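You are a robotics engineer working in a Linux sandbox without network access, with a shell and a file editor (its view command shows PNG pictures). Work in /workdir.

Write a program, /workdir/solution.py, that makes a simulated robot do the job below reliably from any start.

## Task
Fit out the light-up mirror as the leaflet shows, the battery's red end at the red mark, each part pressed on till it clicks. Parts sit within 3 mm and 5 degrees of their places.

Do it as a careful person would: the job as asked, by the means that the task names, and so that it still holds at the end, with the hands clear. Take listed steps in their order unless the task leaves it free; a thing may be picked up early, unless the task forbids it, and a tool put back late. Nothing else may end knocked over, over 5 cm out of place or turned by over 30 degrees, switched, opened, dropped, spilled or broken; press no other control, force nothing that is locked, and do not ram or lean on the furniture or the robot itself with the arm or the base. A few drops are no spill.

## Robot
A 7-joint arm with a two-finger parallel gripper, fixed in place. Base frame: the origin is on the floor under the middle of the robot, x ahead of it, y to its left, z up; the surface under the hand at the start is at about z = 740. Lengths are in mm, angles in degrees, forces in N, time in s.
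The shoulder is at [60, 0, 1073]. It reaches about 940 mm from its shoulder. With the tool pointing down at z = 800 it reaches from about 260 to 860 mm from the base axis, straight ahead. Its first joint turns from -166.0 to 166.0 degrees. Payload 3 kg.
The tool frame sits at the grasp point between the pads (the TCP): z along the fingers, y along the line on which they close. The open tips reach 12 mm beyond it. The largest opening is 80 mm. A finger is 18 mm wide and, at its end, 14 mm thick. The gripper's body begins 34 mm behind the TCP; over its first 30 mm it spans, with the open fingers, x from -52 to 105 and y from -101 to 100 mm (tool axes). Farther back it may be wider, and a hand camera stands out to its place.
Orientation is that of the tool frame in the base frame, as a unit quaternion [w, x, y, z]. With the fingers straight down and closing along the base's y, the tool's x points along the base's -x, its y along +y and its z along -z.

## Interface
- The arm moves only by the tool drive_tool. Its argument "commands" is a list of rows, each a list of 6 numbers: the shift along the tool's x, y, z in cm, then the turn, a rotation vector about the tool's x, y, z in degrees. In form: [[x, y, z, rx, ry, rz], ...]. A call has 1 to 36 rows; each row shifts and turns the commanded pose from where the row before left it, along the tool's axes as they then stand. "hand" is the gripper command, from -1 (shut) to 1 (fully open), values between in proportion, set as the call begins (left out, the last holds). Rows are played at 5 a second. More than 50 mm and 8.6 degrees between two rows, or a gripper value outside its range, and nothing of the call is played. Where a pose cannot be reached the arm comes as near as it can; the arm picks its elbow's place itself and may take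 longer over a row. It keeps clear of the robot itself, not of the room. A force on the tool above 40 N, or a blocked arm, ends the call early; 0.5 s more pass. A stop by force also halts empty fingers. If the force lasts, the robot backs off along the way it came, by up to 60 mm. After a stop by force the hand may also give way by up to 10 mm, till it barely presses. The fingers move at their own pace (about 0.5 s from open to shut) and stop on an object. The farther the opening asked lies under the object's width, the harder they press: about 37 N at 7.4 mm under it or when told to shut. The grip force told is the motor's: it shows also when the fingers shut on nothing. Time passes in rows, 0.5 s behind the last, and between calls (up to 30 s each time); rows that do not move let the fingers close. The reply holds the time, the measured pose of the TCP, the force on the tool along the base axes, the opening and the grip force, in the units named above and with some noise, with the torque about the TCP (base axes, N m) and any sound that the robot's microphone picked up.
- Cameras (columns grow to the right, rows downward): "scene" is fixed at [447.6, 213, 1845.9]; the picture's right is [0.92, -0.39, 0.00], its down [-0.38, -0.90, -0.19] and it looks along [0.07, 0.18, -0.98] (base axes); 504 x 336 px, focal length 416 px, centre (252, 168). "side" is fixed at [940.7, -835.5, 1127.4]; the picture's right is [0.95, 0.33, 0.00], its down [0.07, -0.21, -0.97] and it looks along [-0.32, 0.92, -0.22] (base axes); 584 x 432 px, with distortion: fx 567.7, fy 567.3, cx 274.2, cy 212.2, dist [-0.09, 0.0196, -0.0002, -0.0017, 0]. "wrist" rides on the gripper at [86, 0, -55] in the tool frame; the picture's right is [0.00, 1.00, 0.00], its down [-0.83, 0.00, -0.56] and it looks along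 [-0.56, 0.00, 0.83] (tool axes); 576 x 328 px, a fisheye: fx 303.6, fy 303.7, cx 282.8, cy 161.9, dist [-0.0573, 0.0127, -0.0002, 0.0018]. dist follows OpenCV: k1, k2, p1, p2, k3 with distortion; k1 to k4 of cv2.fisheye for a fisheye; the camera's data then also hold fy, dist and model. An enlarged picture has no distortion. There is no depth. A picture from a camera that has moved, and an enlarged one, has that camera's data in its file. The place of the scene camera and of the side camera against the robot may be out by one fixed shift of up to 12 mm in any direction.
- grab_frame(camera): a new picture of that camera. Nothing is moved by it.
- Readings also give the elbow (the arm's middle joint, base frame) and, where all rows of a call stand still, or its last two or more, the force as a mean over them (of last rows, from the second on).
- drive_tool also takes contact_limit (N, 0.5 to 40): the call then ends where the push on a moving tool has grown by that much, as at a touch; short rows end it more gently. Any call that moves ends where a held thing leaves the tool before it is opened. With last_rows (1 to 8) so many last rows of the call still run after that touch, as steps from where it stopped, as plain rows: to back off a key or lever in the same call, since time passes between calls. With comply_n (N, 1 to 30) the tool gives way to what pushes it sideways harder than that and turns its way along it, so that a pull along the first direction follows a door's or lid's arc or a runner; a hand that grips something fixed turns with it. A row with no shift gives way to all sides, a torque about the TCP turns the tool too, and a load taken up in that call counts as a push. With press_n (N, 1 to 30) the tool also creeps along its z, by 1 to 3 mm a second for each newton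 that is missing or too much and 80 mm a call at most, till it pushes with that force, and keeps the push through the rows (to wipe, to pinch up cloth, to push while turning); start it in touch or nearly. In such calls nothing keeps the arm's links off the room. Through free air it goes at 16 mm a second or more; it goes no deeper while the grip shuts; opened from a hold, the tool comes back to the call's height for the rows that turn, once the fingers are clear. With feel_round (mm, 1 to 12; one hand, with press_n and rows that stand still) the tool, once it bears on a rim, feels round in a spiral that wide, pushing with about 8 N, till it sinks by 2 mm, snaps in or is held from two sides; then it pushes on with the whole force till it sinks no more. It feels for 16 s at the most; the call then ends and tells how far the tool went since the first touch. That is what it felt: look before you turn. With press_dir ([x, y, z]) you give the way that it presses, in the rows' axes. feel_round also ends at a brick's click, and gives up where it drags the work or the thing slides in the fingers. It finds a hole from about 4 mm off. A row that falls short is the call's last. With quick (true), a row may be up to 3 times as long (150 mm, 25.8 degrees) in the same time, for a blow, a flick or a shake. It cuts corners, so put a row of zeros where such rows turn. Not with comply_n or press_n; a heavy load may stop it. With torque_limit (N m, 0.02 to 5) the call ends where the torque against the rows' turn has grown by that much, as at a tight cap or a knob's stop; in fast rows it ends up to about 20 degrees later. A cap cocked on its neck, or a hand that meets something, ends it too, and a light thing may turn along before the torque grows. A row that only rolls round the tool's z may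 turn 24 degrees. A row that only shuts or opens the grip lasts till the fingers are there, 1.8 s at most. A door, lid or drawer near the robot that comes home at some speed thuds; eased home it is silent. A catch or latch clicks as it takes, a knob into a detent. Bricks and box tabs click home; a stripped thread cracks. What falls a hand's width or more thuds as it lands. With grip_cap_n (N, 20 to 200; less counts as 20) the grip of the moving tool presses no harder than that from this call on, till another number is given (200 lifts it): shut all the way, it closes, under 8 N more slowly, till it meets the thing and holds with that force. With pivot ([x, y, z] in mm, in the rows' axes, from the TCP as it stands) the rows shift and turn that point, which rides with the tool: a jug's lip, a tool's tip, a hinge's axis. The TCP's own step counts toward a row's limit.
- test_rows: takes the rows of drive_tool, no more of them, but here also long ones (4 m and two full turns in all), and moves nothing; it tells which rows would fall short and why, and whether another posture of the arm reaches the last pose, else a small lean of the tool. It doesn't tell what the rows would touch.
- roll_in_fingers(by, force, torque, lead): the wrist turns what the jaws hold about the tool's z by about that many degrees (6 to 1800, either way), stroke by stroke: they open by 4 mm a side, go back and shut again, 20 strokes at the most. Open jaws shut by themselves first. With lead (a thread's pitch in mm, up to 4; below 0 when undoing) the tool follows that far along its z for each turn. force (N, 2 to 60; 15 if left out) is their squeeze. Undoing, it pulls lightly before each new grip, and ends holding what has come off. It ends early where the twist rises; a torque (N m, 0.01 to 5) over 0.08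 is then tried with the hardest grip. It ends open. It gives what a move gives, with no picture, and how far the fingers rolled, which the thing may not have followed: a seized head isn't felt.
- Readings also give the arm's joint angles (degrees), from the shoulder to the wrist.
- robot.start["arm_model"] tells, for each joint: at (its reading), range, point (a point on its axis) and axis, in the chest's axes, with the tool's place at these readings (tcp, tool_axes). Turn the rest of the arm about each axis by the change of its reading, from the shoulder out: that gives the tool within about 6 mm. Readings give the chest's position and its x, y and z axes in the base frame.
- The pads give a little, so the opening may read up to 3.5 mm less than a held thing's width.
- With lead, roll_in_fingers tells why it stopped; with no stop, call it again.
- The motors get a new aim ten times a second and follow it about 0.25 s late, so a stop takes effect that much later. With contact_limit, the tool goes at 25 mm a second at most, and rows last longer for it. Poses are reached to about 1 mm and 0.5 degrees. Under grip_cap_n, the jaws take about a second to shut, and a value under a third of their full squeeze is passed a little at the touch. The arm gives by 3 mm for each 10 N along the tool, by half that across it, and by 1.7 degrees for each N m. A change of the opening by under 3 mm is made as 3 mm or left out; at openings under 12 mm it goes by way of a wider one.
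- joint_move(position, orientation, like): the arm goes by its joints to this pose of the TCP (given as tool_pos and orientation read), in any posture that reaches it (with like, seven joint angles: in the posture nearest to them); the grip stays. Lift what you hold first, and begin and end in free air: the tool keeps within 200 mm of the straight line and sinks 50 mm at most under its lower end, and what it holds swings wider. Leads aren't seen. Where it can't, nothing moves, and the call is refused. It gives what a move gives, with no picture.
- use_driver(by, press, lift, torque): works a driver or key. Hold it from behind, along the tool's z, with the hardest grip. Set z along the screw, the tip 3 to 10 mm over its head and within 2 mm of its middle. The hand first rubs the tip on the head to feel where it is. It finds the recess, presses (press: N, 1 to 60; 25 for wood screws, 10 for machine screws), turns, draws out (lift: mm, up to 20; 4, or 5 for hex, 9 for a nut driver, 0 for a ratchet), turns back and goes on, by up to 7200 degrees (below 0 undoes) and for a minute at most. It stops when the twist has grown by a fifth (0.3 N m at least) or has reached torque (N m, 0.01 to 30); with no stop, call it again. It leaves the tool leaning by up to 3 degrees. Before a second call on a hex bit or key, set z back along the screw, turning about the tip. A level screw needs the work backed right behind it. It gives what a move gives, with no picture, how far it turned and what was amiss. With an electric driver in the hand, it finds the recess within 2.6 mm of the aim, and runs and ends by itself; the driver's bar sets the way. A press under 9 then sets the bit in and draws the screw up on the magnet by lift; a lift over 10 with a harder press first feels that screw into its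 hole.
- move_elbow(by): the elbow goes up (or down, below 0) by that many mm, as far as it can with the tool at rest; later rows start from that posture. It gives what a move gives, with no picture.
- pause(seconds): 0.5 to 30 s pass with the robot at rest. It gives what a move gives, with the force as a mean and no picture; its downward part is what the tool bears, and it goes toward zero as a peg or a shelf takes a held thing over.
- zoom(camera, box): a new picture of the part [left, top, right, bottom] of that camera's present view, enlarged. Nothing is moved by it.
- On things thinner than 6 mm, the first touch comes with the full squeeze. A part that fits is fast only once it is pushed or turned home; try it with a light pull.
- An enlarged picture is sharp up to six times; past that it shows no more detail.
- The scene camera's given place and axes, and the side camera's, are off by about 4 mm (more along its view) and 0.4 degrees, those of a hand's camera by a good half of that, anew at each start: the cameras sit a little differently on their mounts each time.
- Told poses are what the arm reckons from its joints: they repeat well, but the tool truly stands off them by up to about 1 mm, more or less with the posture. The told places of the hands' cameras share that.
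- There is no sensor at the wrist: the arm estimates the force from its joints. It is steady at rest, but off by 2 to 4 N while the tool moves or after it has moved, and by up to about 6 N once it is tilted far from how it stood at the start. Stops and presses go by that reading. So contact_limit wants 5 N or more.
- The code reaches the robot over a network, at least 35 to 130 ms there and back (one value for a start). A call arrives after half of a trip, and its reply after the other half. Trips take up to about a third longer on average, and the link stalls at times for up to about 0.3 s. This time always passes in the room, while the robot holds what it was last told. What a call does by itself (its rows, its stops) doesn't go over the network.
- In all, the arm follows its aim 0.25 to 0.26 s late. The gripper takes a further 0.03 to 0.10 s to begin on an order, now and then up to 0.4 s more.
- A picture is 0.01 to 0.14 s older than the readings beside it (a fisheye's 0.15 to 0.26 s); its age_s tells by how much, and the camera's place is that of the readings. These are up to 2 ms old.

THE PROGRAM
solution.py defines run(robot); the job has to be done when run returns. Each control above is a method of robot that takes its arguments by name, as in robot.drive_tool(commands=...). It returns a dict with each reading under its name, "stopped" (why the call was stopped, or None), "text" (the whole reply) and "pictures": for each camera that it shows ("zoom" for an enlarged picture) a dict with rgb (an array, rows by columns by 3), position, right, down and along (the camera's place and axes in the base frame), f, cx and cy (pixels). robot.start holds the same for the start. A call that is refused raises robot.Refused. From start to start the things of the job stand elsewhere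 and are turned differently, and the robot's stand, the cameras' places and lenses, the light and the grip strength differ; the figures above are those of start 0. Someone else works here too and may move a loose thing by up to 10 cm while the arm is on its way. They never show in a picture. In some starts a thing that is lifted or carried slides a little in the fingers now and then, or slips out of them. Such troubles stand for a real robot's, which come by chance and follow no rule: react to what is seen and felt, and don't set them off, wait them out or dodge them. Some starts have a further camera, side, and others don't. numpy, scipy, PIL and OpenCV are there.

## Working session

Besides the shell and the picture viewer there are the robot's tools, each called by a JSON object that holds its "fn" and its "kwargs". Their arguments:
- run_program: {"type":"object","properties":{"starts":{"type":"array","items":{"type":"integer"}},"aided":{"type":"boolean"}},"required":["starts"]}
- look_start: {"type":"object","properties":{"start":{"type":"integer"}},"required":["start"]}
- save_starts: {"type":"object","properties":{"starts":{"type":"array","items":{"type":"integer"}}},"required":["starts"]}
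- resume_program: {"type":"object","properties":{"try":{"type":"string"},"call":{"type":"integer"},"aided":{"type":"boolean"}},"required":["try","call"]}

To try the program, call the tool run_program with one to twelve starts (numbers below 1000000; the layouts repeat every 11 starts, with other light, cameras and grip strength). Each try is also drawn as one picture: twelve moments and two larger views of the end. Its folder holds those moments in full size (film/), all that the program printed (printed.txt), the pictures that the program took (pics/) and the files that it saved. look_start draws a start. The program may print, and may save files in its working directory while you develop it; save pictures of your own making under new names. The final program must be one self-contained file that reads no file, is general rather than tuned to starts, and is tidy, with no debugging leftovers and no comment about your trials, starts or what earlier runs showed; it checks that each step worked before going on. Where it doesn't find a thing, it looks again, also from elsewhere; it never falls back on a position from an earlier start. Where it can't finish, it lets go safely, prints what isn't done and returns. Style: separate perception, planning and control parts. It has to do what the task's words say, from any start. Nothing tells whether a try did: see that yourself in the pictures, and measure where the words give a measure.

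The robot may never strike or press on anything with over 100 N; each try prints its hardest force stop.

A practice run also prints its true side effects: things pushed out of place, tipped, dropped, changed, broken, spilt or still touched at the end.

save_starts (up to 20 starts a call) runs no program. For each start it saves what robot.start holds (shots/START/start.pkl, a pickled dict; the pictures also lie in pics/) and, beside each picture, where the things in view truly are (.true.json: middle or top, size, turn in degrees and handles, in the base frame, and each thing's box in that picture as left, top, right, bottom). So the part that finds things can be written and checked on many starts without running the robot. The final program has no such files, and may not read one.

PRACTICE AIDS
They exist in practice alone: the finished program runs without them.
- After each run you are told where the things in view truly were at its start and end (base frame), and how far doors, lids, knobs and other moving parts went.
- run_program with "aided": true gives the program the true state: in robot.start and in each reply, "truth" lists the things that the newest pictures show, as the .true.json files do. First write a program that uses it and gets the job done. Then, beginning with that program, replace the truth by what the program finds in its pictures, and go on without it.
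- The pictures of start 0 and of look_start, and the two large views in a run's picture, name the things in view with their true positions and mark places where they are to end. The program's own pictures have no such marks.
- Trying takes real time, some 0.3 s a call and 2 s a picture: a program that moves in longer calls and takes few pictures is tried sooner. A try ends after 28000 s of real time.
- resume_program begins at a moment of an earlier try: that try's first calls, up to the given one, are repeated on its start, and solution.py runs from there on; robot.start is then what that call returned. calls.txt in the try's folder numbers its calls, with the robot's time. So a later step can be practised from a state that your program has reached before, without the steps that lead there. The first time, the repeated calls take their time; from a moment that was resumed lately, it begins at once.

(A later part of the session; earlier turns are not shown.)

```bash
cd /workdir && cat src/51_arm.py && cat dev/inject.py && cat dev/hooks.py
```

```text
# ======================================================================================
# Control
# ======================================================================================


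class Setback(Exception):
    """A step did not work; the job takes stock and tries again."""


class Refuted(Setback):
    """A part that was sighted is not there, or can't be taken."""


class Refusal(Setback):
    """The robot would not make a move."""


class DeadEnd(Exception):
    """The job can't be finished."""


SETBACKS = (Setback, ValueError, QhullError, cv2.error)   # the others come of pictures that make no sense
STILL = [0.0] * 6


def rows_along(poses, pace):
    """Even rows for drive_tool through the poses, each at most pace mm long."""
    poses = np.asarray(poses)
    rotations, places = Rotation.from_matrix(poses[:, :3, :3]), poses[:, :3, 3]
    turns = np.degrees((rotations[:-1].inv() * rotations[1:]).magnitude())
    effort = np.r_[0, np.cumsum(np.maximum(np.linalg.norm(np.diff(places, axis=0), axis=1) / pace, turns / 8) + 1e-6)]
    at = spaced(0, effort[-1], 1)
    rotations, places = Slerp(effort, rotations)(at), np.stack([np.interp(at, effort, line) for line in places.T], 1)
    back = rotations[:-1].inv()
    return np.c_[back.apply(np.diff(places, axis=0)) / 10, (back * rotations[1:]).as_rotvec(degrees=True)].tolist()


class Arm:
    """Moves the tool and the fingers, always from where they were last measured."""

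    def __init__(self, robot):
        self.robot, self.state = robot, robot.start
        self.clicks = 0

    @property
    def tool(self):
        w, x, y, z = self.state["orientation"]
        return pose(Rotation.from_quat([x, y, z, w]).as_matrix(), self.state["tool_pos"])

    @property
    def posture(self):
        return np.radians(self.state["joint angles"])

    @property
    def twisted(self):
        """Whether the upper arm has turned back to front."""
        return abs(self.state["joint angles"][2]) > 100

    @property
    def gap(self):
        return self.state["finger_gap"]

    @property
    def holding(self):
        return self.state["grip_force"] > 3 and self.gap > 3

    @property
    def load(self):
        """How hard the tool presses down."""
        return self.state["wrist_force"][2]

    def command(self, control, **arguments):
        """Calls one of the robot's controls; False if it was cut short, a setback if the part in the hand was lost."""
        laden = self.holding and "hand" not in arguments
        try:
            self.state = control(**arguments)
        except self.robot.Refused as refusal:
            raise Refusal(f"a move was refused: {refusal}") from None
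        self.clicks += "snap" in str(self.state.get("heard"))
        if laden and not self.holding:
            raise Setback("the part slipped out")
        return not self.state["stopped"]

    def drive(self, rows, **options):
        return all(self.command(self.robot.drive_tool, commands=rows[first:first + 36], **options)
                   for first in range(0, len(rows), 36))

    def raise_elbow(self, height):
        with suppress(Refusal):
            self.command(self.robot.move_elbow, by=float(height))

    def take_posture(self, tool, posture):
        x, y, z, w = Rotation.from_matrix(tool[:3, :3]).as_quat().tolist()
        self.command(self.robot.joint_move, position=tool[:3, 3].tolist(), orientation=[w, x, y, z],
                     like=np.degrees(posture).tolist())

    def travel(self, *legs, pace):
        """Along each leg's poses, with a halt between legs so that no corner is cut."""
        legs = [rows_along(leg, pace) for leg in legs]
        rows = [row for leg in legs if np.abs(leg).sum() > 0.02 for row in leg + [STILL]]
        if not self.drive(rows + [STILL] * 2):
            raise Setback(f"a move ended early: {self.state['stopped']}")

    def settle(self, goal):
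        """A short straight move, repeated until the tool stands at the goal."""
        for _ in range(3):
            if np.linalg.norm(self.tool[:3, 3] - goal[:3, 3]) > 0.4 or angle_between(self.tool, goal) > 0.4:
                self.travel([self.tool, goal], pace=15)

    def rise(self, height):
        return self.drive(rows_along([self.tool, raised(self.tool, height)], 15))

    def lower(self, goal, limit, pace):
        """Towards the goal until the push has grown by the limit; returns the height left."""
        self.drive(rows_along([self.tool, goal], pace), contact_limit=limit)
        return self.tool[2, 3] - goal[2, 3]

    def push(self, limit, pace):
        """Straight down until the push reaches the limit, far enough for the arm's give to build it up."""
        self.lower(raised(self.tool, -7 - 0.35 * limit), max(7.0, limit - max(0.0, self.load - 3)), pace)

    def rub(self, limit):
        """Down in small circles, so that a part caught on the rim of its seat slips in."""
        f = np.linspace(0, 1, 33)[:, None]
        steps = 1.5 * np.minimum(1, 8 * np.minimum(f, 1 - f)) * heading(810 * f[:, 0]) - (4 * f ** 0.5 + f) * Z
        self.drive(rows_along([shift(*step) @ self.tool for step in steps], 1), contact_limit=limit)

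    def set_gap(self, gap):
        self.drive([STILL] * 3, hand=float(np.clip(gap / 40 - 1, -1, 1)))

    def closed_on(self, grasp):
        return grasp.width - 4 < self.gap < grasp.span + 1.5


class Eyes:
    """Takes pictures and puts right the errors in the cameras' told places."""

    def __init__(self, robot, arm):
        self.robot, self.arm = robot, arm
        self.scene, self.lens = (Camera(robot.start["pictures"][name]) for name in ("scene", "wrist"))
        self.mount = inverse(arm.tool) @ self.lens.pose
        self.scene_error = self.wrist_error = np.eye(4)

    def zoom(self, name, corner, size):
        box = [float(edge) for edge in (*corner, *(corner + size))]
        return Camera(self.robot.zoom(camera=name, box=box)["pictures"]["zoom"])

    def overview(self):
        """The scene camera's whole view, and the same three times as large."""
        whole = Camera(self.robot.grab_frame(camera="scene")["pictures"]["scene"])
        size = np.floor(whole.size / 2.9)
        tiles = [self.zoom("scene", step * (whole.size - size), size) for step in lattice(*[[0, 0.5, 1]] * 2)]
        large = stitch(whole, tiles, 3)
        whole.pose = large.pose = self.scene_error @ whole.pose
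        return whole, large

    def close_up(self, target, field):
        """A picture by the hand's camera that spans about so many mm at the target."""
        tool, lens = self.arm.tool, self.lens
        lens.pose = tool @ self.mount
        side = int(min(field * lens.focal[0] / np.linalg.norm(target - lens.eye), lens.size.min()))
        camera = self.zoom("wrist", np.clip(lens.project(target) - side / 2, 0, lens.size - side), side)
        camera.pose = tool @ self.wrist_error @ inverse(tool) @ camera.pose
        return camera

    def finger_blockers(self):
        return [apply(self.arm.tool, finger) for finger in fingers(self.arm.gap)]

_rng = np.random.default_rng()
_travel = Arm.travel
def _dropping(self, *legs, pace):
    job = _J['job']
    if job.carrying and len(legs) == 3 and _J.pop('drop', False):
        rows = [row for leg in legs for row in rows_along(leg, pace) + [STILL]]
        k = int(_rng.integers(1, len(rows)))
        self.drive(rows[:k]); self.drive([STILL] * 2, hand=float(min(1, (self.gap + 5) / 40 - 1)))
        print('  INJECT drop', job.carrying.part.kind.name, _r(self.tool[:3, 3], 0))
        self.drive([STILL] * 4, hand=-1.0); self.drive(rows[k:k + 1] + [STILL]); raise Setback('the part slipped out')
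    else:
        _travel(self, *legs, pace=pace)
Arm.travel = _dropping
def _arm_fault(self, r, m):
    kind = m.part.kind
    _J['drop'] = _rng.random() < (0.08 if kind in (LAMP, GLOBE) else 0.35) and _J.setdefault('n', {}).get(kind, 0) < (2 if kind in (LAMP, GLOBE) else 1)
    if _J['drop']: _J['n'][kind] = _J['n'].get(kind, 0) + 1
    elif m.seat and _rng.random() < 0.1:
        d = _rng.choice([6, 12, 25, 70]) * heading(_rng.choice([0, 90, 180, 270, _rng.uniform(0, 360)]) + yaw_of(self.layout.frame.pose))
        a = _rng.choice([0, 0, 3, -12])
        D = sliding(self.layout.frame)([d[0], d[1], a])
        self.layout.frame = Thing(FRAME, D @ self.layout.frame.pose); m.put = D @ m.put
        print('  INJECT frame', _r(d), a)
_method(Job, 'pick', after=_arm_fault)
_read = read_layout
def read_layout(view, layout, refuted):
    r = _read(view, layout, refuted)
    hide = _J.setdefault('hide', _rng.choice([None, None, KNOB, BUTTON, BATTERY, COVER]))
    if hide and r and len(layout.empty_seats(GLOBE)) == 0 and not _J.get('swept'):
        layout.loose = [p for p in layout.loose if p.kind is not hide]; print('  INJECT hide', hide.name)
    return r
def _hide_now(self, kind):
    if kind is _J.get('hide') and not _J.get('swept'): self.layout.loose = [p for p in self.layout.loose if p.kind is not kind]
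_method(Job, 'fit_one', before=_hide_now)
_method(Planner, 'lookouts', before=lambda self: _J.update(swept=True) if _J.get('kind') is _J.get('hide') else None)
_method(Job, 'fit_one', before=lambda self, k: _J.update(kind=k))
_route = Planner.route
def _flaky(self, start, posture, goal, cloud, laden):
    if not laden and _rng.random() < 0.02 and _t() - _J.get('flaked', -99) > 60:
        _J['flaked'] = _t(); print('  INJECT noroute'); return None
    return _route(self, start, posture, goal, cloud, laden)
Planner.route = _flaky

_lower = Arm.lower
def _letting(self, goal, limit, pace):
    job = _J['job']
    if job.carrying and self.holding and self.tool[2, 3] - goal[2, 3] > 9 and _rng.random() < 0.03 and _J.setdefault('low', 0) < 2:
        _J['low'] += 1
        part = shift(*(self.tool[:3, 3] - goal[:3, 3]) * _rng.uniform(0.1, 0.9)) @ goal
        _lower(self, part, limit, pace); self.drive([STILL] * 2, hand=float(min(1, (self.gap + 5) / 40 - 1)))
        print('  INJECT low drop', job.carrying.part.kind.name, _r(self.tool[:3, 3], 0), job.carrying.seat)
        self.drive([STILL] * 4, hand=-1.0); raise Setback('the part slipped out')
    return _lower(self, goal, limit, pace)
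Arm.lower = _letting


# ---- development hooks ----
import pickle, time, traceback
_LOG, _J = [], {}
def _t(): return _J['job'].arm.state.get('time_s')
def _r(v, n=1): return np.round(np.asarray(v, float), n).tolist()
def _keep(tag, camera, **kw):
    job = _J['job']
    _LOG.append(dict(tag=tag, t=_t(), jpg=cv2.imencode('.jpg', camera.rgb[..., ::-1], [cv2.IMWRITE_JPEG_QUALITY, 96])[1], pose=camera.pose.copy(), focal=camera.focal, centre=camera.centre,
                     tool=job.arm.tool, q_arm=job.arm.posture, gap=job.arm.gap, frame=None if job.layout.frame is None else job.layout.frame.pose.copy(), fitted=[(k.name, s) for k, s in job.layout.fitted], **kw))
    return len(_LOG) - 1
def _wrap(name, after):
    f = globals()[name]
    def g(*a, **k):
        r = f(*a, **k); after(r, *a, **k); return r
    globals()[name] = g
def _delta(A, B, axes, at):
    D = A @ inverse(B)
    return _r((apply(D, at) - at) @ axes), _r(Rotation.from_matrix(D[:3, :3]).as_rotvec(degrees=True) @ axes)
_wrap('examine', lambda r, c, p, b, *a: print('  #%d examine' % _keep('examine', c, kind=p.kind.name, prior=p.pose, found=r[0].pose, q=r[1]), p.kind.name, r[0].rest, _r(r[0].middle[:2]), 'moved', _r(r[0].middle - p.middle), round(angle_between(p.pose, r[0].pose)), 'q%.2f' % r[1]))
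def _lvl(): return flat(0, 0, 0, yaw_of(_J['job'].arm.tool))[:3, :3]
_wrap('track_frame', lambda r, c, l, n, b, *a: print('  #%d frame' % _keep('frame', c, near=n, blockers=b, found=r[0], q=r[1]), *_delta(r[0], l.frame.pose, _lvl(), n), 'q%.2f' % r[1]))
_wrap('track_held', lambda r, c, p, tool, gap, *a: print('  #%d held' % _keep('held', c, kind=p.kind.name, prior=p.pose, found=r[0], q=r[1]), *_delta(r[0], p.pose, _lvl(), p.middle), 'q%.2f' % r[1]))
_wrap('seat_offset', lambda r, c, p, b: print('  #%d sits' % _keep('sits', c, kind=p.kind.name, prior=p.pose, found=shift(*r[0]) @ p.pose, q=r[1]), _r(r[0] @ _lvl()), 'q%.2f' % r[1]))
_wrap('frame_marks', lambda r, c, f, b: print('  #%d marks' % _keep('marks', c, blockers=b), r is not None))
_wrap('solve_mounting', lambda r, *a: print('  mount', _r(r[0][:3, 3], 2), _r(Rotation.from_matrix(r[0][:3, :3]).as_rotvec(degrees=True), 2), 'frame', _r(r[1].middle), round(yaw_of(r[1].pose), 2), 'misfit %.2f' % r[2]))
_wrap('solve_scene', lambda r, c, f, g: print('  scene', *_delta(r, np.eye(4), np.eye(3), f.middle)))
_wrap('read_layout', lambda r, v, l, *a: print('  #%d survey' % _keep('survey', v.camera, table=l.table, things=[(t.kind.name, t.pose) for t in (l.frame, l.leaflet, l.rack, *l.loose) if t]), r, [sum(p.kind is k for p in l.loose) for k in PARTS], 'odd', [(p.kind.name, p.rest) for p in l.loose if p.rest], _r(l.frame.middle) if l.frame else None))
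def _method(cls, name, before=None, after=None):
    f = getattr(cls, name)
    def g(self, *a, **k):
        if before: before(self, *a, **k)
        r = f(self, *a, **k)
        if after: after(self, r, *a, **k)
        return r
    setattr(cls, name, g)
def _drove(self, r, rows, **o):
    s = self.state; goal = _J.get('goal')
    if s['stopped'] or s.get('heard') or 'feel_round' in o or (goal is not None and 'contact_limit' in o):
        where = _r((self.tool[:3, 3] - goal[:3, 3]) @ _lvl()) if goal is not None else s['tool_pos']
        stop = s['stopped'] or ''
        print('    ', {k: round(v, 1) for k, v in o.items()}, where, 'F', s['wrist_force'], 'gap', s['finger_gap'], s.get('heard') or '', 'stop' if 'contact_limit' in o and 'force' in stop and 'passed its limit' not in stop else stop[:200])
_method(Arm, 'drive', after=_drove)
_method(Job, '__init__', before=lambda self, robot: _J.update(job=self))
_method(Job, 'pick', before=lambda self, m: (_J.update(goal=None), print('t%.0f pick' % _t(), m.part.kind.name, _r(m.part.middle[:2], 0), 'pitch %.0f gap %.0f cost %.1f ->' % (pitch_of(m.pick), m.gap, m.cost), m.seat or _r(m.put[:2, 3], 0))), after=lambda self, r, m: print('   gap', self.arm.gap, self.arm.state['grip_force']))
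_method(Job, 'line_up', before=lambda self, m: _J.update(goal=None), after=lambda self, r, m: _J.update(goal=r))
_method(Job, 'let_go', before=lambda self: _J.update(goal=None))
_method(Job, 'fit', after=lambda self, r, m: _J.update(goal=None))
_method(Job, 'poke', before=lambda self, *a: print('  POKE'))
def _routed(self, r, *a):
    if r is None:
        print('  NOROUTE', len(_LOG), _r(np.degrees(a[1]), 0), _r(a[0][:3, 3], 0), _r(a[2][:3, 3], 0))
        L = self.layout
        _LOG.append(dict(tag='noroute', args=a, table=L.table, frame=L.frame.pose, clutter=L.clutter, tool=a[0], fitted=[(k.name, s) for k, s in L.fitted], things=[(t.kind.name, t.pose) for t in (L.frame, L.leaflet, L.rack, *L.loose) if t]))
_method(Planner, 'route', after=_routed)
_run = run
def run(robot):
    t0 = time.time(); c0 = time.process_time()
    try:
        _run(robot)
    except Exception:
        traceback.print_exc(); print(traceback.format_exc())
    finally:
        pickle.dump(_LOG, open('log.pkl', 'wb'))
        print(' ' * 2500 + '\nEND fitted', len(_J['job'].layout.fitted), 'sim %.0f real %.0f cpu %.0f' % (_t(), time.time() - t0, time.process_time() - c0))
_method(Arm, 'raise_elbow', before=lambda self, h: _J.update(e0=(self.state['elbow'][2], self.tool, self.state['joint angles'])), after=lambda self, r, h: print('  ELBOW', round(h), 'rose', round(self.state['elbow'][2] - _J['e0'][0]), 'tool', _r(self.tool[:3, 3] - _J['e0'][1][:3, 3]), _r(_J['e0'][2], 0), _r(self.state['joint angles'], 0), self.state['stopped'] or ''))
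_method(Arm, 'rub', before=lambda self, *a: print('  RUB'))
_wrap('marking', lambda r, c, p: print('     marking %.3f facing %.2f' % (r, facing(c, p))) if p.rest or (r > MARKED) != (p.kind is BATTERY) else None)
_method(Arm, 'take_posture', before=lambda self, T, q: print('  UNTWIST', _t(), self.state['joint angles'], self.state['tool_pos'], '->', _r(np.degrees(q), 0)), after=lambda self, r, T, q: print('     ', _t(), self.state['joint angles'], self.state['tool_pos'], self.state['stopped']))
_method(Planner, 'lookouts', before=lambda self: print('  SWEEP', _t()))
```

```bash
cd /workdir && cat src/42_planner.py
```

```text
RELEASE = 7         # how much wider than a part the fingers open to let it go
EASY_RADIUS = 520   # how far from the shoulder the hand turns most freely


class Terrain:
    """The height of whatever stands on the table, on a grid."""

    CELL = 2.0

    def __init__(self, layout, without=None):
        things = [layout.rack, layout.leaflet, *layout.loose, *(layout.seated(*entry) for entry in layout.fitted)]
        if layout.leaflet:
            ridge = shift(*apply(layout.leaflet.pose, Y * LEAFLET.size[1] / 2))
            things.append(Thing(LEAFLET, ridge @ turn(Z, 180) @ inverse(ridge) @ layout.leaflet.pose))
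        frame = [layout.frame.solid, *((shape, layout.frame.pose @ T) for shape, T in FITTINGS)] if layout.frame else []
        points = np.vstack([layout.table[:1], layout.clutter, *(apply(T, shape.points) for shape, T in frame), *(
            apply(thing.pose, thing.kind.shape.points) + 2 * Z for thing in things if thing and thing is not without)])
        self.corner = points[:, :2].min(0) - 80
        self.count = ((np.ptp(points[:, :2], axis=0) + 160) / self.CELL).astype(int)
        heights = np.full(self.count, TABLE_TOP, np.float32)
        np.maximum.at(heights, self.cells(points), points[:, 2].astype(np.float32))
        self.maps = {0: heights}

    def cells(self, points):
        cells = ((points[..., :2] - self.corner) / self.CELL).astype(int).clip(0, self.count - 1)
        return cells[..., 0], cells[..., 1]

    def under(self, points, margin):
        """The greatest height within the margin of each point."""
        if margin not in self.maps:
            reach = int(margin / self.CELL)
            form = cv2.MORPH_ELLIPSE if 1 < reach < 10 else cv2.MORPH_RECT
            self.maps[margin] = cv2.dilate(self.maps[0], cv2.getStructuringElement(form, (2 * reach + 1,) * 2))
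        return self.maps[margin][self.cells(points)]

    def clearance(self, poses, cloud, margin, floor=TABLE_TOP):
        """How far the cloud could sink at each pose before it touches anything."""
        gaps = []
        for batch in np.array_split(poses, len(poses) // 100 + 1):
            points = cloud @ batch[:, :3, :3].transpose(0, 2, 1) + batch[:, None, :3, 3]
            gaps.append((points[..., 2] - np.maximum(self.under(points, margin), floor)).min(1))
        return np.concatenate(gaps)


@dataclass(eq=False)
class Grasp:
    hold: np.ndarray   # the tool's pose in the part's axes
    width: float       # the part's width once it sits squarely between the pads
    span: float        # its extent between the fingers as they come down
    cost: float


@dataclass(eq=False)
class Move:
    """Taking a part and either fitting it or, with no seat, laying it down for a better grasp."""
    cost: float
    part: Thing
    grasp: Grasp
    gap: float
    pick: np.ndarray
    put: np.ndarray = None
    seat: tuple = None


def off_the_floor(tool, gap):
    """The pose, raised just enough for the hand to clear z = 0."""
    return raised(tool, max(0.0, 1.2 - apply(tool, hand(gap))[:, 2].min()))


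def squared(hold, planned):
    """A hold once the pads have centred the part and turned it flat against themselves."""
    offset = inverse(planned) @ hold
    return planned @ screw([offset[0, 3], 0, offset[2, 3], 0, np.degrees(np.arcsin(offset[0, 2])), 0])


def grasps(kind, rest, height, yaw_step=90, rolls=(0,), offsets=(0,), backs=(0,)):
    """Grasps at a height on the part's z, or end to end at its middle, for one way of lying.

    A pad that faces a globe's mouth can wedge in it, so such grasps are set lower and left till last.
    """
    lying, found = kind.rests[rest], []
    yaws = range(0, 360, 180 if Thing(kind, lying).stands_round else yaw_step)
    pitches = 0, -15, 15, -30, 30, -42, -50 if kind is LAMP else -54
    for yaw, pitch, roll, offset, back in lattice(yaws, pitches, rolls, offsets, backs):
        closing = np.abs(heading(yaw + 90) @ lying[:3, :3])
        endwise = closing[2] > 0.7
        on_mouth = endwise and kind is GLOBE
        tool = tool_pose(apply(lying, kind.middle if endwise else Z * height) - 4.5 * on_mouth * Z, yaw, pitch, roll)
        tool = shift(*-back * heading(yaw)) @ tool @ shift(offset, 0, -PAD_CENTRE)
        width, points = kind.size[closing > 0.4].min(), apply(inverse(tool) @ lying, kind.shape.points[::3])
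        span = max(width, 2 * np.abs(points[np.abs(points[:, 0]) < 11, 1]).max(initial=0))
        cost = abs(pitch) / (5 if kind in (BUTTON, KNOB) else 40) + abs(roll) / 4 + abs(offset) / 3 + back / 2
        cost += 12 * (1 - closing.max()) + 2 * endwise + 0.6 * (closing[0] > 0.7) + 30 * on_mouth * (closing[2] - 0.65)
        if span < 72:
            found.append(Grasp(inverse(lying) @ off_the_floor(tool, span + 7), width, round(span), cost))
    return found


@cache
def fitting_grasps(kind, rest):
    """The grasps that leave the hand upright enough to press the part on."""
    return [grasp for grasp in grasps(kind, rest, kind.grip)
            if abs(grasp.hold[2, 1]) < 0.05 and -31 < pitch_of(grasp.hold) < 41]


def tip_grasps(kind, rest):
    """Grasps with the very tips on one side of a part, where it tapers little: for one far off or hemmed in."""
    found = []
    for grasp in grasps(kind, rest, kind.waist, 15, backs=range(8, 37, 4)):
        x, y, z = apply(inverse(grasp.hold), kind.shape.points).T
        outer, inner = (y[(np.abs(x) < 9 - rim) & (z < 12 - rim)] for rim in (0, 2))
        if (inner > 3).any() and (inner < -3).any() and np.ptp(outer) - np.ptp(inner) < 2:
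            found.append(replace(grasp, width=min(grasp.width, np.ptp(inner))))
    return found


@cache
def carrying_grasps(kind, rest, tier):
    """Grasps for moving a part elsewhere: square ones, skewed ones, also rolled and off-centre, or by the tips."""
    if tier == 3:
        return tip_grasps(kind, rest)
    return grasps(kind, rest, kind.waist, *[(), (15,), (15, (0, -12, 12), (0, -4, 4))][tier])


def layings(kind, grasp):
    """The ways of lying in which a part so held can be put down, each with the tool's pose for it."""
    tools = [(rest, lying @ turn(Z, spin) @ grasp.hold)
             for rest, lying in enumerate(kind.rests) for spin in ((0, 180) if kind.round else (0,))]
    return [(rest, tool) for rest, tool in tools if abs(tool[2, 1]) < 0.3 and -56 < pitch_of(tool) < 41]


@cache
def righting_grasps(kind, rest):
    """The grasps with which a part can be put down nearer to upright than it lay."""
    return [grasp for grasp in carrying_grasps(kind, rest, 0)
            if any(kind.rests[other][2, 2] > kind.rests[rest][2, 2] + 0.5 for other, _ in layings(kind, grasp))]


def by_way_of(middle, ends, share):
    """A value that goes from one end to the other, and keeps to the middle one for half of the way."""
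    return np.interp(share, [0, 0.25, 0.75, 1], [ends[0], middle, middle, ends[1]])


class Planner:
    """Chooses grasps, seats and routes that keep the hand clear and the arm at ease."""

    def __init__(self, kinematics, layout):
        self.kinematics, self.layout = kinematics, layout
        self.failed = []   # tool poses that the arm failed to get to

    def rate(self, poses, gap, terrain):
        """The cost of having the tool at each pose; infinite where it can't be."""
        poses = np.asarray(poses)
        cost = np.full(len(poses), np.inf)
        free = terrain.clearance(poses, hand(gap), 2) > 0.3
        if not free.any():
            return cost
        poses, tips = poses[free], np.vstack(fingers(gap))
        q, strain = self.kinematics.solve(poses)
        cost[free] = strain + self.arm_risk(q, terrain)
        for tool in self.failed:
            cost[free] += 4 * (np.linalg.norm(poses[:, :2, 3] - tool[:2, 3], axis=1) < 50) * (
                np.linalg.norm(poses[:, :3, :3] - tool[:3, :3], axis=(1, 2)) < 0.3)
        for margin, weight in ((4, 1.5), (8, 0.7), (16, 0.3)):
            cost[free] += weight * (terrain.clearance(poses, tips, margin) < 0.3)
            cost[free] += 2 * weight * (1 - terrain.clearance(poses, GRIPPER_BODY, margin) / 5).clip(0, 1)
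        return cost

    def arm_risk(self, q, terrain):
        """Infinite where the arm would come down on something, or the wrist on the robot's stand."""
        centres, radii = self.kinematics.spheres(q)
        low = (centres[..., 2] - radii < terrain.under(centres, 60))[:, 1:].any(1)
        near = (self.kinematics.radius(centres) - radii)[:, 4:].min(1)
        return np.where(low | (near < 140), np.inf, 3 * (1 - (near - 140) / 60).clip(0, 1))

    def picks(self, part, choices, terrain):
        """The moves that take the part where it lies by one of the grasps, the best first."""
        spins, moves = part.kind.spins if part.stands_round else [0], []
        for span in {grasp.span for grasp in choices}:
            group = [grasp for grasp in choices if grasp.span == span]
            poses = np.array([[part.pose @ turn(Z, spin) @ grasp.hold for spin in spins] for grasp in group])
            for spare, penalty in ((13, 0), (6, 0.8)):
                costs = self.rate(poses.reshape(-1, 4, 4), span + spare, terrain).reshape(len(group), -1) + penalty
                moves += [Move(grasp.cost + row.min(), part, grasp, span + spare, tools[row.argmin()])
                          for grasp, row, tools in zip(group, costs, poses) if row.min() < np.inf]
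        return sorted(moves, key=lambda move: move.cost)

    def seating(self, kind, seat, grasp, terrain):
        """The cost and the tool's pose of the best way to fit a part held by this grasp."""
        poses = [self.layout.seated(kind, seat).pose @ turn(Z, spin) @ grasp.hold for spin in kind.spins]
        costs = self.rate(poses, grasp.width + RELEASE, terrain)
        return costs.min(), poses[costs.argmin()]

    def next_seat(self, kind):
        """The empty seat that is the hardest to get at, so that other parts don't block it."""
        terrain = Terrain(self.layout)
        costs = {seat: min(self.seating(kind, seat, grasp, terrain)[0] for grasp in fitting_grasps(kind, 0))
                 for seat in self.layout.empty_seats(kind)}
        return max(costs, key=lambda seat: costs[seat] if costs[seat] < np.inf else -1)

    def next_move(self, parts, seat):
        """A move towards filling the seat, with the part nearest to the frame that is easy to take."""
        kind, moves = parts[0].kind, []
        for part in sorted(parts, key=lambda part: np.linalg.norm(part.middle - self.layout.frame.middle)):
            terrain = Terrain(self.layout, part)
            seatings = [{grasp: self.seating(kind, seat, grasp, terrain) for grasp in fitting_grasps(kind, rest)}
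                        for rest in range(len(kind.rests))]
            ease, options = min(cost for options in seatings for cost, _ in options.values()), seatings[part.rest]
            for move in self.picks(part, options, terrain):
                cost, put = options[move.grasp]
                moves.append(replace(move, cost=move.cost + cost, put=put, seat=seat))
            for tier, bearable in enumerate((4, 5, 8, 16)):
                if all(move.cost > ease + bearable for move in moves):
                    picks = self.picks(part, carrying_grasps(kind, part.rest, tier), terrain)[:8]
                    picks += self.picks(part, righting_grasps(kind, part.rest), terrain)[:4 * (tier == 1)]
                    moves += self.relayings(picks, seatings, terrain)
            if any(move.cost < ease + 6 for move in moves):
                break
        return min((move for move in moves if move.cost < np.inf), key=lambda move: move.cost, default=None)

    def free_spots(self, terrain):
        """Bare places well inside the table and within easy reach, each turned in every way."""
        spots = lattice(*[np.arange(-900, 901, 50)] * 2, [TABLE_TOP])
        radius, inset = self.kinematics.radius(spots), self.layout.inset(spots)
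        spots = spots[(radius > 330) & (radius < 720) & (inset > 90) & (terrain.under(spots, 44) == TABLE_TOP)]
        spots = spots[np.argsort(np.linalg.norm(spots - self.layout.frame.middle, axis=1))[:40]]
        return np.array([flat(*spot, yaw) for spot in spots for yaw in range(0, 360, 30)]).reshape(-1, 4, 4)

    def onward(self, kind, rest, options, spots, terrain):
        """The cost of going on with a part laid at each spot: of fitting it, or else of righting it further."""
        plans = [(cost + grasp.cost, grasp) for grasp, (cost, _) in options.items() if cost < np.inf]
        if not plans:
            tilt = 1 - kind.rests[rest][2, 2]
            plans = [(30 * tilt + grasp.cost / 10, grasp) for grasp in righting_grasps(kind, rest)]
        return np.min([np.full(len(spots), np.inf), *(
            cost + self.rate(spots @ kind.rests[rest] @ grasp.hold, grasp.span + 13, terrain)
            for cost, grasp in sorted(plans, key=lambda plan: plan[0])[:2])], 0)

    def relayings(self, picks, seatings, terrain):
        """Moves that lay a part down where, and in such a way that, it can be taken for fitting."""
        spots, onward, moves = self.free_spots(terrain), {}, []
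        for move in picks if len(spots) else ():
            kind = move.part.kind
            for rest, tool in layings(kind, move.grasp):
                if rest not in onward:
                    onward[rest] = self.onward(kind, rest, seatings[rest], spots, terrain)
                best = np.argsort(onward[rest])[:40]
                poses = spots[best] @ raised(off_the_floor(tool, move.gap), 0.3)
                costs = onward[rest][best] + self.rate(poses, move.gap, terrain) + 1 + (rest != move.part.rest)
                costs += np.linalg.norm(spots[best, :3, 3] - move.part.middle, axis=1) / 600
                moves.append(replace(move, cost=move.cost + costs.min(), put=poses[costs.argmin()]))
        return moves

    def travel_height(self, poses, cloud, terrain):
        """The least height of the tool at which the cloud passes safely over everything."""
        floor = max([TABLE_TOP + GLOBE.size[1], *(self.layout.seated(*entry).hull[:, 2].max()
                                                   for entry in self.layout.fitted)])
        return poses[:, 2, 3] + 12 - terrain.clearance(poses, cloud, 24, floor)

    def aloft(self, tool, cloud):
        """The pose, raised if need be to a safe height."""
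        return raised(tool, max(0, self.travel_height(tool[None], cloud, Terrain(self.layout))[0] - tool[2, 3]))

    def paths(self, start, goal):
        """Ways between two poses: straight or round the robot, turning either way and sooner or later."""
        f, ends = np.linspace(0, 1, 25), np.array([start, goal])
        places, yaws, pitches, rolls = ends[:, :3, 3], yaw_of(ends), pitch_of(ends), roll_of(ends)
        azimuths, radii = self.kinematics.azimuth(places), self.kinematics.radius(places)
        swings = [swing for swing in wrap(yaws[1] - yaws[0]) + np.array([0, -360, 360]) if abs(swing) < 420]
        early, late, paths = (2 * f).clip(0, 1), (2 * f - 1).clip(0, 1), []
        for moved, turned in ((f, f), (early, late), (late, early)):
            straight = places[0] + np.outer(moved, places[1] - places[0])
            outward = heading(np.interp(moved, [0, 1], azimuths))
            curves = [np.c_[(self.kinematics.shoulder + radius[:, None] * outward)[:, :2], straight[:, 2]]
                      for radius in (np.interp(moved, [0, 1], radii), by_way_of(EASY_RADIUS, radii, f))]
            tilts = np.interp(turned, [0, 1], pitches), by_way_of(0, pitches, turned)
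            paths += [tool_pose(line, yaws[0] + turned * swing, tilt, np.interp(turned, [0, 1], rolls))
                      for line in (straight, *curves) for swing in swings for tilt in tilts]
        return np.array(paths)

    def route(self, start, posture, goal, cloud, laden):
        """The poses of the best way across, at a safe height; None if the arm can follow none."""
        paths, terrain = self.paths(start, goal), Terrain(self.layout)
        for path in paths:
            path[:, 2, 3] = np.maximum(path[:, 2, 3], self.travel_height(path, cloud[::2], terrain).max())
        q, worst = np.tile(posture, (len(paths), 1)), np.zeros(len(paths))
        for step in range(paths.shape[1]):
            q, reached = self.kinematics.refine(paths[:, step], q, 8 if 0 < step < 20 else 16)
            strain = np.where(reached, self.kinematics.strain(q), np.inf)
            worst = np.maximum(worst, strain + (self.arm_risk(q, terrain) if step else 0))
        length = np.linalg.norm(np.diff(paths[..., :3, :] * [300, 300, 300, 1], axis=1), axis=(2, 3)).sum(1)
        costs = 0.5 * worst + strain + length / 1000 + paths[:, :, 2, 3].max(1) / 200
        costs += laden * (1 - self.layout.inset(paths[:, :, :3, 3]).min(1) / 40).clip(0, 3)
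        return paths[costs.argmin()] if costs.min() < np.inf else None

    def vantage(self, target, distance, mount, pitch, yaws, now):
        """The easiest pose, of those with these yaws, from which the hand's camera faces the target."""
        poses = []
        for yaw in yaws:
            tool = tool_pose(target, yaw, pitch)
            camera = tool @ mount
            poses.append(shift(*target - distance * camera[:3, 2] - camera[:3, 3]) @ tool)
        terrain, poses = Terrain(self.layout), np.array(poses)
        lifts = (self.travel_height(poses, hand(80), terrain) - poses[:, 2, 3]).clip(0)
        poses[:, 2, 3] += lifts
        costs = self.rate(poses, 80, terrain) + lifts / 30 + np.abs(wrap(yaws - yaw_of(now))) / 400
        return poses[costs.argmin()] if costs.min() < np.inf else None

    def looking(self, pick):
        """A pose short of a grasp from which the hand's camera sees the part, as far back as is easy."""
        poses = [raised(pick @ shift(0, 0, -back), 15 + (45 - back) / 2) for back in (45, 22, 0)]
        return poses[np.argmin(self.kinematics.solve(poses)[1] + [0, 1.5, 3])]

    def poking(self, part):
        """The easiest pose that has the shut fingertips on top of the part."""
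        top = np.r_[part.middle[:2], part.hull[:, 2].max() + FINGER[:, 2].max()]
        poses = [tool_pose(top, yaw) for yaw in range(0, 360, 15)]
        return poses[self.rate(poses, 0, Terrain(self.layout)).argmin()]

    def lookouts(self):
        """Places spread over the part of the table that the arm can reach, from side to side."""
        spots = lattice(*[np.arange(-880, 881, 220)] * 2, [TABLE_TOP])
        radius = self.kinematics.radius(spots)
        spots = spots[(radius > 250) & (radius < 860) & (self.layout.inset(spots) > -40)]
        return spots[np.argsort(self.kinematics.azimuth(spots))]

    def parking(self, eye, tool, avoid=None):
        """A pose beside the table at which the arm hides little of it, if need be away from another."""
        kinematics, table = self.kinematics, self.layout.table[::12]
        table = table[kinematics.radius(table) < 900]
        azimuths, now = np.arange(-100.0, 101, 10), kinematics.azimuth(tool[:3, 3])
        poses = np.array([tool_pose([*(kinematics.shoulder + 400 * heading(a))[:2], 1020], a + 135) for a in azimuths])
        centres, radii = kinematics.spheres(kinematics.solve(poses)[0])
        centres, radii = np.hstack([centres, poses[:, None, :3, 3] + 60 * Z]), np.r_[radii, 115]
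        off_ray = np.linalg.norm(np.cross((centres - eye)[:, :, None], unit(table - eye)), axis=-1)
        costs = (off_ray < radii[:, None] + 20).any(1).mean(1) + 2e-4 * np.abs(azimuths - now)
        if avoid is not None:
            costs += np.abs(azimuths - kinematics.azimuth(avoid[:3, 3])) < 70
        return poses[costs.argmin()]
```

```bash
cd /workdir && cat src/20_models.py
```

```text
# ======================================================================================
# Models of the things and of the hand
# ======================================================================================

TABLE_TOP = 740.0
REACH = 1020.0   # from the base's axis; no part lies farther out
TALL = 330.0     # nothing on the table is taller

# Colour classes, as bits, so that a surface can allow several.
WOOD, WHITE, PINK, DARK, YELLOW, BLUE, RED = (1 << bit for bit in range(7))
GLARE, ANY = WHITE | YELLOW, 127


class Lathe:
    """A solid of revolution about z, from smooth runs of (radius, height) with their colours."""

    def __init__(self, *runs):
        profile, normals, paints = [], [], []
        for run, paint in runs:
            run = np.array(run, float)
            length = np.r_[0, np.cumsum(np.linalg.norm(np.diff(run, axis=0), axis=1))]
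            at = spaced(0, length[-1], 1.2)
            profile.append(np.stack([np.interp(at, length, column) for column in run.T], 1))
            normals.append(unit(np.gradient(profile[-1], axis=0))[:, ::-1] * [1, -1])
            paints += [paint] * len(at)
        self.creases = np.cumsum([len(run) for run in profile])[:-1] - 1
        profile, normals = np.vstack(profile), np.vstack(normals)
        self.radial = heading(np.linspace(0, 360, 73))
        self.mesh = profile[:, None, :1] * self.radial + profile[:, None, 1:] * Z
        self.mesh_normals = normals[:, None, :1] * self.radial + normals[:, None, 1:] * Z
        self.points, self.normals = self.mesh.reshape(-1, 3), self.mesh_normals.reshape(-1, 3)
        self.paints = np.repeat(paints, 73)
        self.areas = np.repeat(profile[:, 0], 73) * 0.1
        self.hull = self.points[ConvexHull(self.points).vertices]
        self.low = profile[:, 1].min() - 1
        corners = np.vstack([profile, profile[::-1] * [-1, 1]]) + [30, -self.low]
        section = cv2.fillPoly(np.zeros((600, 600), np.uint8), [np.rint(corners * 10).astype(np.int32)], 1)
        self.section = cv2.erode(section, np.ones((5, 5)))[:, 300:] > 0

    def contains(self, points):
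        row = np.clip((points[..., 2] - self.low) * 10, 0, 599).astype(int)
        column = np.clip(np.hypot(points[..., 0], points[..., 1]) * 10, 0, 299).astype(int)
        return self.section[row, column]

    def edges(self, eye):
        """Points on the outline and the creases seen from the eye, and their tangents."""
        facing = ((eye - self.mesh) * self.mesh_normals).sum(-1)
        smooth = np.setdiff1d(np.arange(len(facing) - 1), self.creases)
        points, tangents = [], []
        for a, b in ((np.s_[:, :-1], np.s_[:, 1:]), (smooth, smooth + 1)):
            flips = facing[a] * facing[b] < 0
            w = (facing[a][flips] / (facing[a][flips] - facing[b][flips]))[:, None]
            points.append(self.mesh[a][flips] * (1 - w) + self.mesh[b][flips] * w)
            normals = self.mesh_normals[a][flips] * (1 - w) + self.mesh_normals[b][flips] * w
            tangents.append(np.cross(normals, eye - points[-1]))
        for i in self.creases:
            seen = (np.maximum(facing[i], facing[i + 1]) > 0)[:-1:2]
            points.append(self.mesh[i, :-1:2][seen])
            tangents.append(np.cross(Z, self.radial[:-1:2][seen]))
        points, tangents = np.vstack(points), unit(np.vstack(tangents))
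        sight = points[:, None] + unit(eye - points)[:, None] * np.arange(0.6, 45, 1.2)[:, None]
        seen = ~self.contains(sight).any(1)
        return points[seen], tangents[seen]


class Block:
    """A box between two corners; with no height it is a rectangle drawn on a surface."""

    def __init__(self, low, high, paint=lambda points: ANY, step=1.5):
        bounds = np.array([low, high], float).T
        self.hull = lattice(*bounds)
        ticks = [spaced(*pair, step) for pair in bounds]
        points, normals, lines = [], [], []
        for i, j, k in ((0, 1, 2), (1, 2, 0), (2, 0, 1)):
            for side in (0, 1):
                points.append(lattice(*[[bounds[n, side]] if n == i else ticks[n] for n in range(3)]))
                normals += [np.eye(3)[i] * (2 * side - 1)] * len(points[-1])
                for other in (0, 1) if low[2] < high[2] else (1,) if j == 2 else (0, 1):
                    if low[2] == high[2] and i == 2 and side == 0:
                        continue
                    for along in ticks[k][1:-1]:
                        point = np.empty(3)
                        point[[i, j, k]] = bounds[i, side], bounds[j, other], along
                        lines.append([point, np.eye(3)[k], normals[-1], np.eye(3)[j] * (2 * other - 1)])
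        self.points, self.normals, self.lines = np.vstack(points), np.array(normals), np.array(lines)
        self.paints = np.broadcast_to(paint(self.points), len(self.points))
        self.areas = np.full(len(self.points), step ** 2)

    def edges(self, eye):
        points, tangents = self.lines[:, 0], self.lines[:, 1]
        seen = (np.einsum("ik,ijk->ij", eye - points, self.lines[:, 2:]) > 0).any(1)
        return points[seen], tangents[seen]


def arc(radius, centre, first, last):
    return (np.array(centre) + radius * heading(np.linspace(first, last, 40))[:, :2]).tolist()


def faceted(profile, paint):
    """Runs for a Lathe with a crease at every corner of the profile."""
    return [(pair, paint) for pair in zip(profile, profile[1:])]


def slab(length, width, height, paint=lambda points: ANY, step=1.5):
    return Block((-length / 2, -width / 2, 0), (length / 2, width / 2, height), paint, step)


def resting(shape, *turns):
    """The pose of a shape that is turned and then stands on z = 0, its middle over the origin."""
    T = np.linalg.multi_dot([np.eye(4), np.eye(4), *turns])
    middle = apply(T, (shape.hull.min(0) + shape.hull.max(0)) / 2)
    return shift(-middle[0], -middle[1], -apply(T, shape.hull)[:, 2].min()) @ T


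@dataclass(eq=False)
class Kind:
    """A sort of thing. Its z points up once it is fitted."""
    name: str
    shape: object
    colour: int               # its main colour class
    breadth: tuple            # least and greatest radius of that colour's patch, seen from above
    rests: list               # ways it lies on a level surface, the most usual ones first
    usual: int = 2            # how many of these a view from afar has to tell apart
    grip: float = 0.0         # height on its z at which the pads take it
    seats: list = field(default_factory=list)   # its places, in the frame's axes
    spins: tuple = tuple(range(0, 360, 15))     # turns about its z that leave it the same
    entry: float = 0.0        # how far over its place it first meets the frame
    head: object = None       # what shows of it once it is fitted, if not all of it
    telltale: tuple = None    # if its top (1) or underside (-1) alone has marks: which, and how far out in x and y

    def __post_init__(self):
        self.head = self.head or self.shape
        self.rests = [resting(self.shape, *turns) for turns in self.rests]
        self.size = np.ptp(self.shape.hull, axis=0)
        self.middle = self.shape.hull.min(0) + self.size / 2
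        self.round = isinstance(self.shape, Lathe)
        widest = self.shape.hull[np.abs(self.shape.hull[:, 1]) > 0.49 * self.size[1], 2]
        self.waist = (widest.min() + widest.max()) / 2


UPRIGHT, INVERTED, LYING = [], [turn(X, 180)], [turn(Y, 90)]
ON_A_SIDE = [[turn(X, 90)], [turn(X, -90)]]
SOCKETS = [(-116, 100), (-39, 100), (39, 100), (116, 100), (-116, 27), (116, 27), (-116, -46), (116, -46)]
BAY, ON_PIN, DIM_PIN, RED_MARK = (0, -100), (-105, -100), (105, -100), (42, -100)
DECK = 26.0   # height of the frame's top
METAL = ANY & ~YELLOW

LAMP_PIN = faceted([(0, -10), (3.35, -10), (4.35, -9), (4.35, 0)], METAL)
LAMP_HEAD = [*faceted([(4.35, 0), (8, 0), (8, 5.1)], WHITE | PINK | DARK),
             ([(7.9, 5.1), *arc(3.4, (4.5, 14.8), 0, 90), (0, 18.2)], YELLOW)]
LAMP = Kind(
    "lamp", Lathe(*LAMP_PIN, *LAMP_HEAD), YELLOW, (4, 11.5), [LYING, INVERTED], grip=14.5,
    seats=[(*at, DECK + 12) for at in SOCKETS], entry=10, head=Lathe(*LAMP_HEAD))
GLOBE = Kind(
    "globe",
    Lathe(*faceted([(11.9, -16), (11.9, -25), (12.9, -26), (15.3, -26)], WHITE | DARK | PINK),
          ([(15.3, -26), *arc(19.5, (0, 0), -38.3, 90)], WHITE)),
    WHITE, (10, 24), [[turn(Y, tilt)] for tilt in (85.3, 0, 157, 125)], usual=4, grip=0,
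    seats=[(*at, DECK + 26) for at in SOCKETS], entry=30)
GLOBE.rests = [raised(rest, -1.0 * (rest[2, 2] < 0.9)) for rest in GLOBE.rests]   # it lies on a facet
BATTERY = Kind(
    "battery", slab(53.5, 27.6, 22, lambda points: np.where(points[:, 0] > 16.7, RED, BLUE | DARK | WHITE)),
    BLUE, (6, 22), [UPRIGHT, *ON_A_SIDE, INVERTED], grip=22, seats=[(*BAY, DECK - 9)], spins=(0,), entry=9,
    head=Block((-26.75, -13.8, 9), (26.75, 13.8, 22)), telltale=(1, 13, 9))
COVER = Kind(
    "cover", slab(61, 35, 17.7, lambda points: DARK | WHITE),
    DARK, (8, 26), [UPRIGHT, *ON_A_SIDE, INVERTED], grip=16, seats=[(*BAY, DECK)], spins=(0, 180), entry=14,
    telltale=(-1, 25, 12))
BUTTON = Kind(
    "button", Lathe(*faceted([(0, 0), (9, 0), (9, 13), (8, 14), (0, 14)], DARK)),
    DARK, (5, 13), [UPRIGHT, LYING, INVERTED], grip=14, seats=[(*ON_PIN, DECK)], entry=10, telltale=(-1, 4.5, 4.5))
KNOB = Kind(
    "knob", Lathe(*faceted([(0, 0), (11.85, 0), (11.85, 14.8), (10.7, 16), (0, 16)], YELLOW)),
    YELLOW, (7, 17), [UPRIGHT, LYING, INVERTED], grip=16, seats=[(*DIM_PIN, DECK)], entry=12, telltale=(-1, 5.5, 5.5))
PARTS = [LAMP, GLOBE, BATTERY, COVER, BUTTON, KNOB]


def frame_paint(points):
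    to_socket = np.linalg.norm(points[:, None, :2] - np.array(SOCKETS), axis=-1).min(1)
    inner = (np.abs(points[:, :2] - [0, -20]) < [135, 105]).all(1)
    return np.where(inner | (to_socket < 25), ANY, WHITE | PINK)


FRAME = Kind("frame", slab(296, 266, DECK, frame_paint, 2.5), ANY & ~WOOD, (90, 170), [UPRIGHT],
             spins=(0, 90, 180, 270))
RACK = Kind("rack", slab(172, 88, 15, lambda points: DARK, 2.5), DARK, (30, 55), [UPRIGHT], spins=(0, 180))
LEAFLET = Kind("leaflet", slab(420, 297, 0, lambda points: ANY & ~WOOD, 2.5), ANY & ~WOOD, (55, 220),
               [[turn(X, 60)]], spins=(0,))

SOCKET = Lathe(*faceted([(11.5, 0), (11.5, 11), (10.5, 12), (5.75, 12), (4.75, 11), (4.75, 0)], YELLOW))
FITTINGS = [(SOCKET, shift(*at, DECK)) for at in SOCKETS] + [
    (Lathe(*faceted([(3, 0), (3, height - 1), (2, height), (0, height)], METAL)), shift(*at, DECK))
    for at, height in ((ON_PIN, 10), (DIM_PIN, 12))]
MARKINGS = [(slab(176, 138, 0), shift(0, 3, DECK + 0.4)), (slab(170, 132, 0), shift(0, 3, DECK + 1.2)),
            (slab(55.2, 29.5, 0), shift(*BAY, DECK - 0.4)), (slab(9.6, 17.6, 0), shift(*RED_MARK, DECK))]


@dataclass(eq=False)
class Thing:
    kind: Kind
    pose: np.ndarray

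    @property
    def middle(self):
        return apply(self.pose, self.kind.middle)

    @property
    def solid(self):
        return self.kind.shape, self.pose

    @property
    def hull(self):
        return apply(self.pose, self.kind.shape.hull)

    @property
    def rest(self):
        """Which of its kind's ways of lying it is in."""
        axes = slice(2, 3) if self.kind.round else slice(0, 3)
        return int(np.argmin([np.linalg.norm((rest - self.pose)[2, axes]) for rest in self.kind.rests]))

    @property
    def floor(self):
        """The height of the surface that it lies on."""
        return self.pose[2, 3] - self.kind.rests[self.rest][2, 3]

    @property
    def stands_round(self):
        return self.kind.round and abs(self.pose[2, 2]) > 0.97

    def settled(self, floor):
        """The thing as it comes to rest on a level floor."""
        lying = self.kind.rests[self.rest]
        rolls = self.kind.round and not self.stands_round
        ahead = self.pose[:3, 2] if rolls else (self.pose @ inverse(lying))[:3, 0]
        return Thing(self.kind, flat(*self.middle[:2], floor, bearing(ahead)) @ lying)


def overlap(part, other):
    return np.linalg.norm(part.middle - other.middle) < 0.42 * (part.kind.size.min() + other.kind.size.min())


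@dataclass
class Layout:
    """What is known of the table and the things on it."""
    table: np.ndarray
    frame: Thing = None
    rack: Thing = None
    leaflet: Thing = None
    clutter: np.ndarray = field(default_factory=lambda: np.empty((0, 3)))
    loose: list = field(default_factory=list)
    fitted: list = field(default_factory=list)   # (kind, seat) of each part that has clicked home

    def empty_seats(self, kind):
        return [seat for seat in kind.seats if (kind, seat) not in self.fitted]

    def lying(self, kind):
        return [part for part in self.loose if part.kind is kind]

    def forget(self, parts):
        """Drops the loose parts that were thought to lie where these do."""
        self.loose = [other for other in self.loose if not any(overlap(part, other) for part in parts)]

    def seated(self, kind, seat):
        return Thing(kind, self.frame.pose @ shift(*seat))

    def on_frame(self):
        """The fitted parts that show, as solids in the frame's axes."""
        return list({seat[:2]: (kind.head, shift(*seat)) for kind, seat in self.fitted}.values())

    def inset(self, points):
        """How far points lie inside the table's edge."""
        sides = ConvexHull(self.table[:, :2]).equations
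        return -(points[..., :2] @ sides[:, :2].T + sides[:, 2]).max(-1)


PAD_CENTRE = 3.0   # along the tool's z
FINGER = Block((-9, 0, -34), (9, 14, 12), step=3.5).points
GRIPPER_BODY = np.vstack([
    Block((-20, -101, -50), (20, 101, -34), step=9).points,
    Block((-31, -101, -107), (31, 101, -50), step=14).points,
    Block((-52, -30, -84), (-20, 30, -46), step=8).points,
    Block((20, -15, -100), (100, 15, -72), step=10).points,
    apply(shift(86, 0, -57.6) @ turn(Y, -34), Block((-13, -13, -24), (13, 13, 0), step=6.5).points),
    Block((-44, -40, -160), (44, 40, -107), step=14).points,
    Block((-88, -25, -140), (88, 25, -112), step=12).points])


def fingers(gap):
    """Points on each of the two fingers, in the tool's axes."""
    x, y, z = FINGER.T
    return [np.c_[x, side * (gap / 2 + y * np.interp(z, [-24, 12], [26 / 14, 1])), z] for side in (-1, 1)]


def hand(gap):
    return np.vstack([*fingers(gap), GRIPPER_BODY])
```

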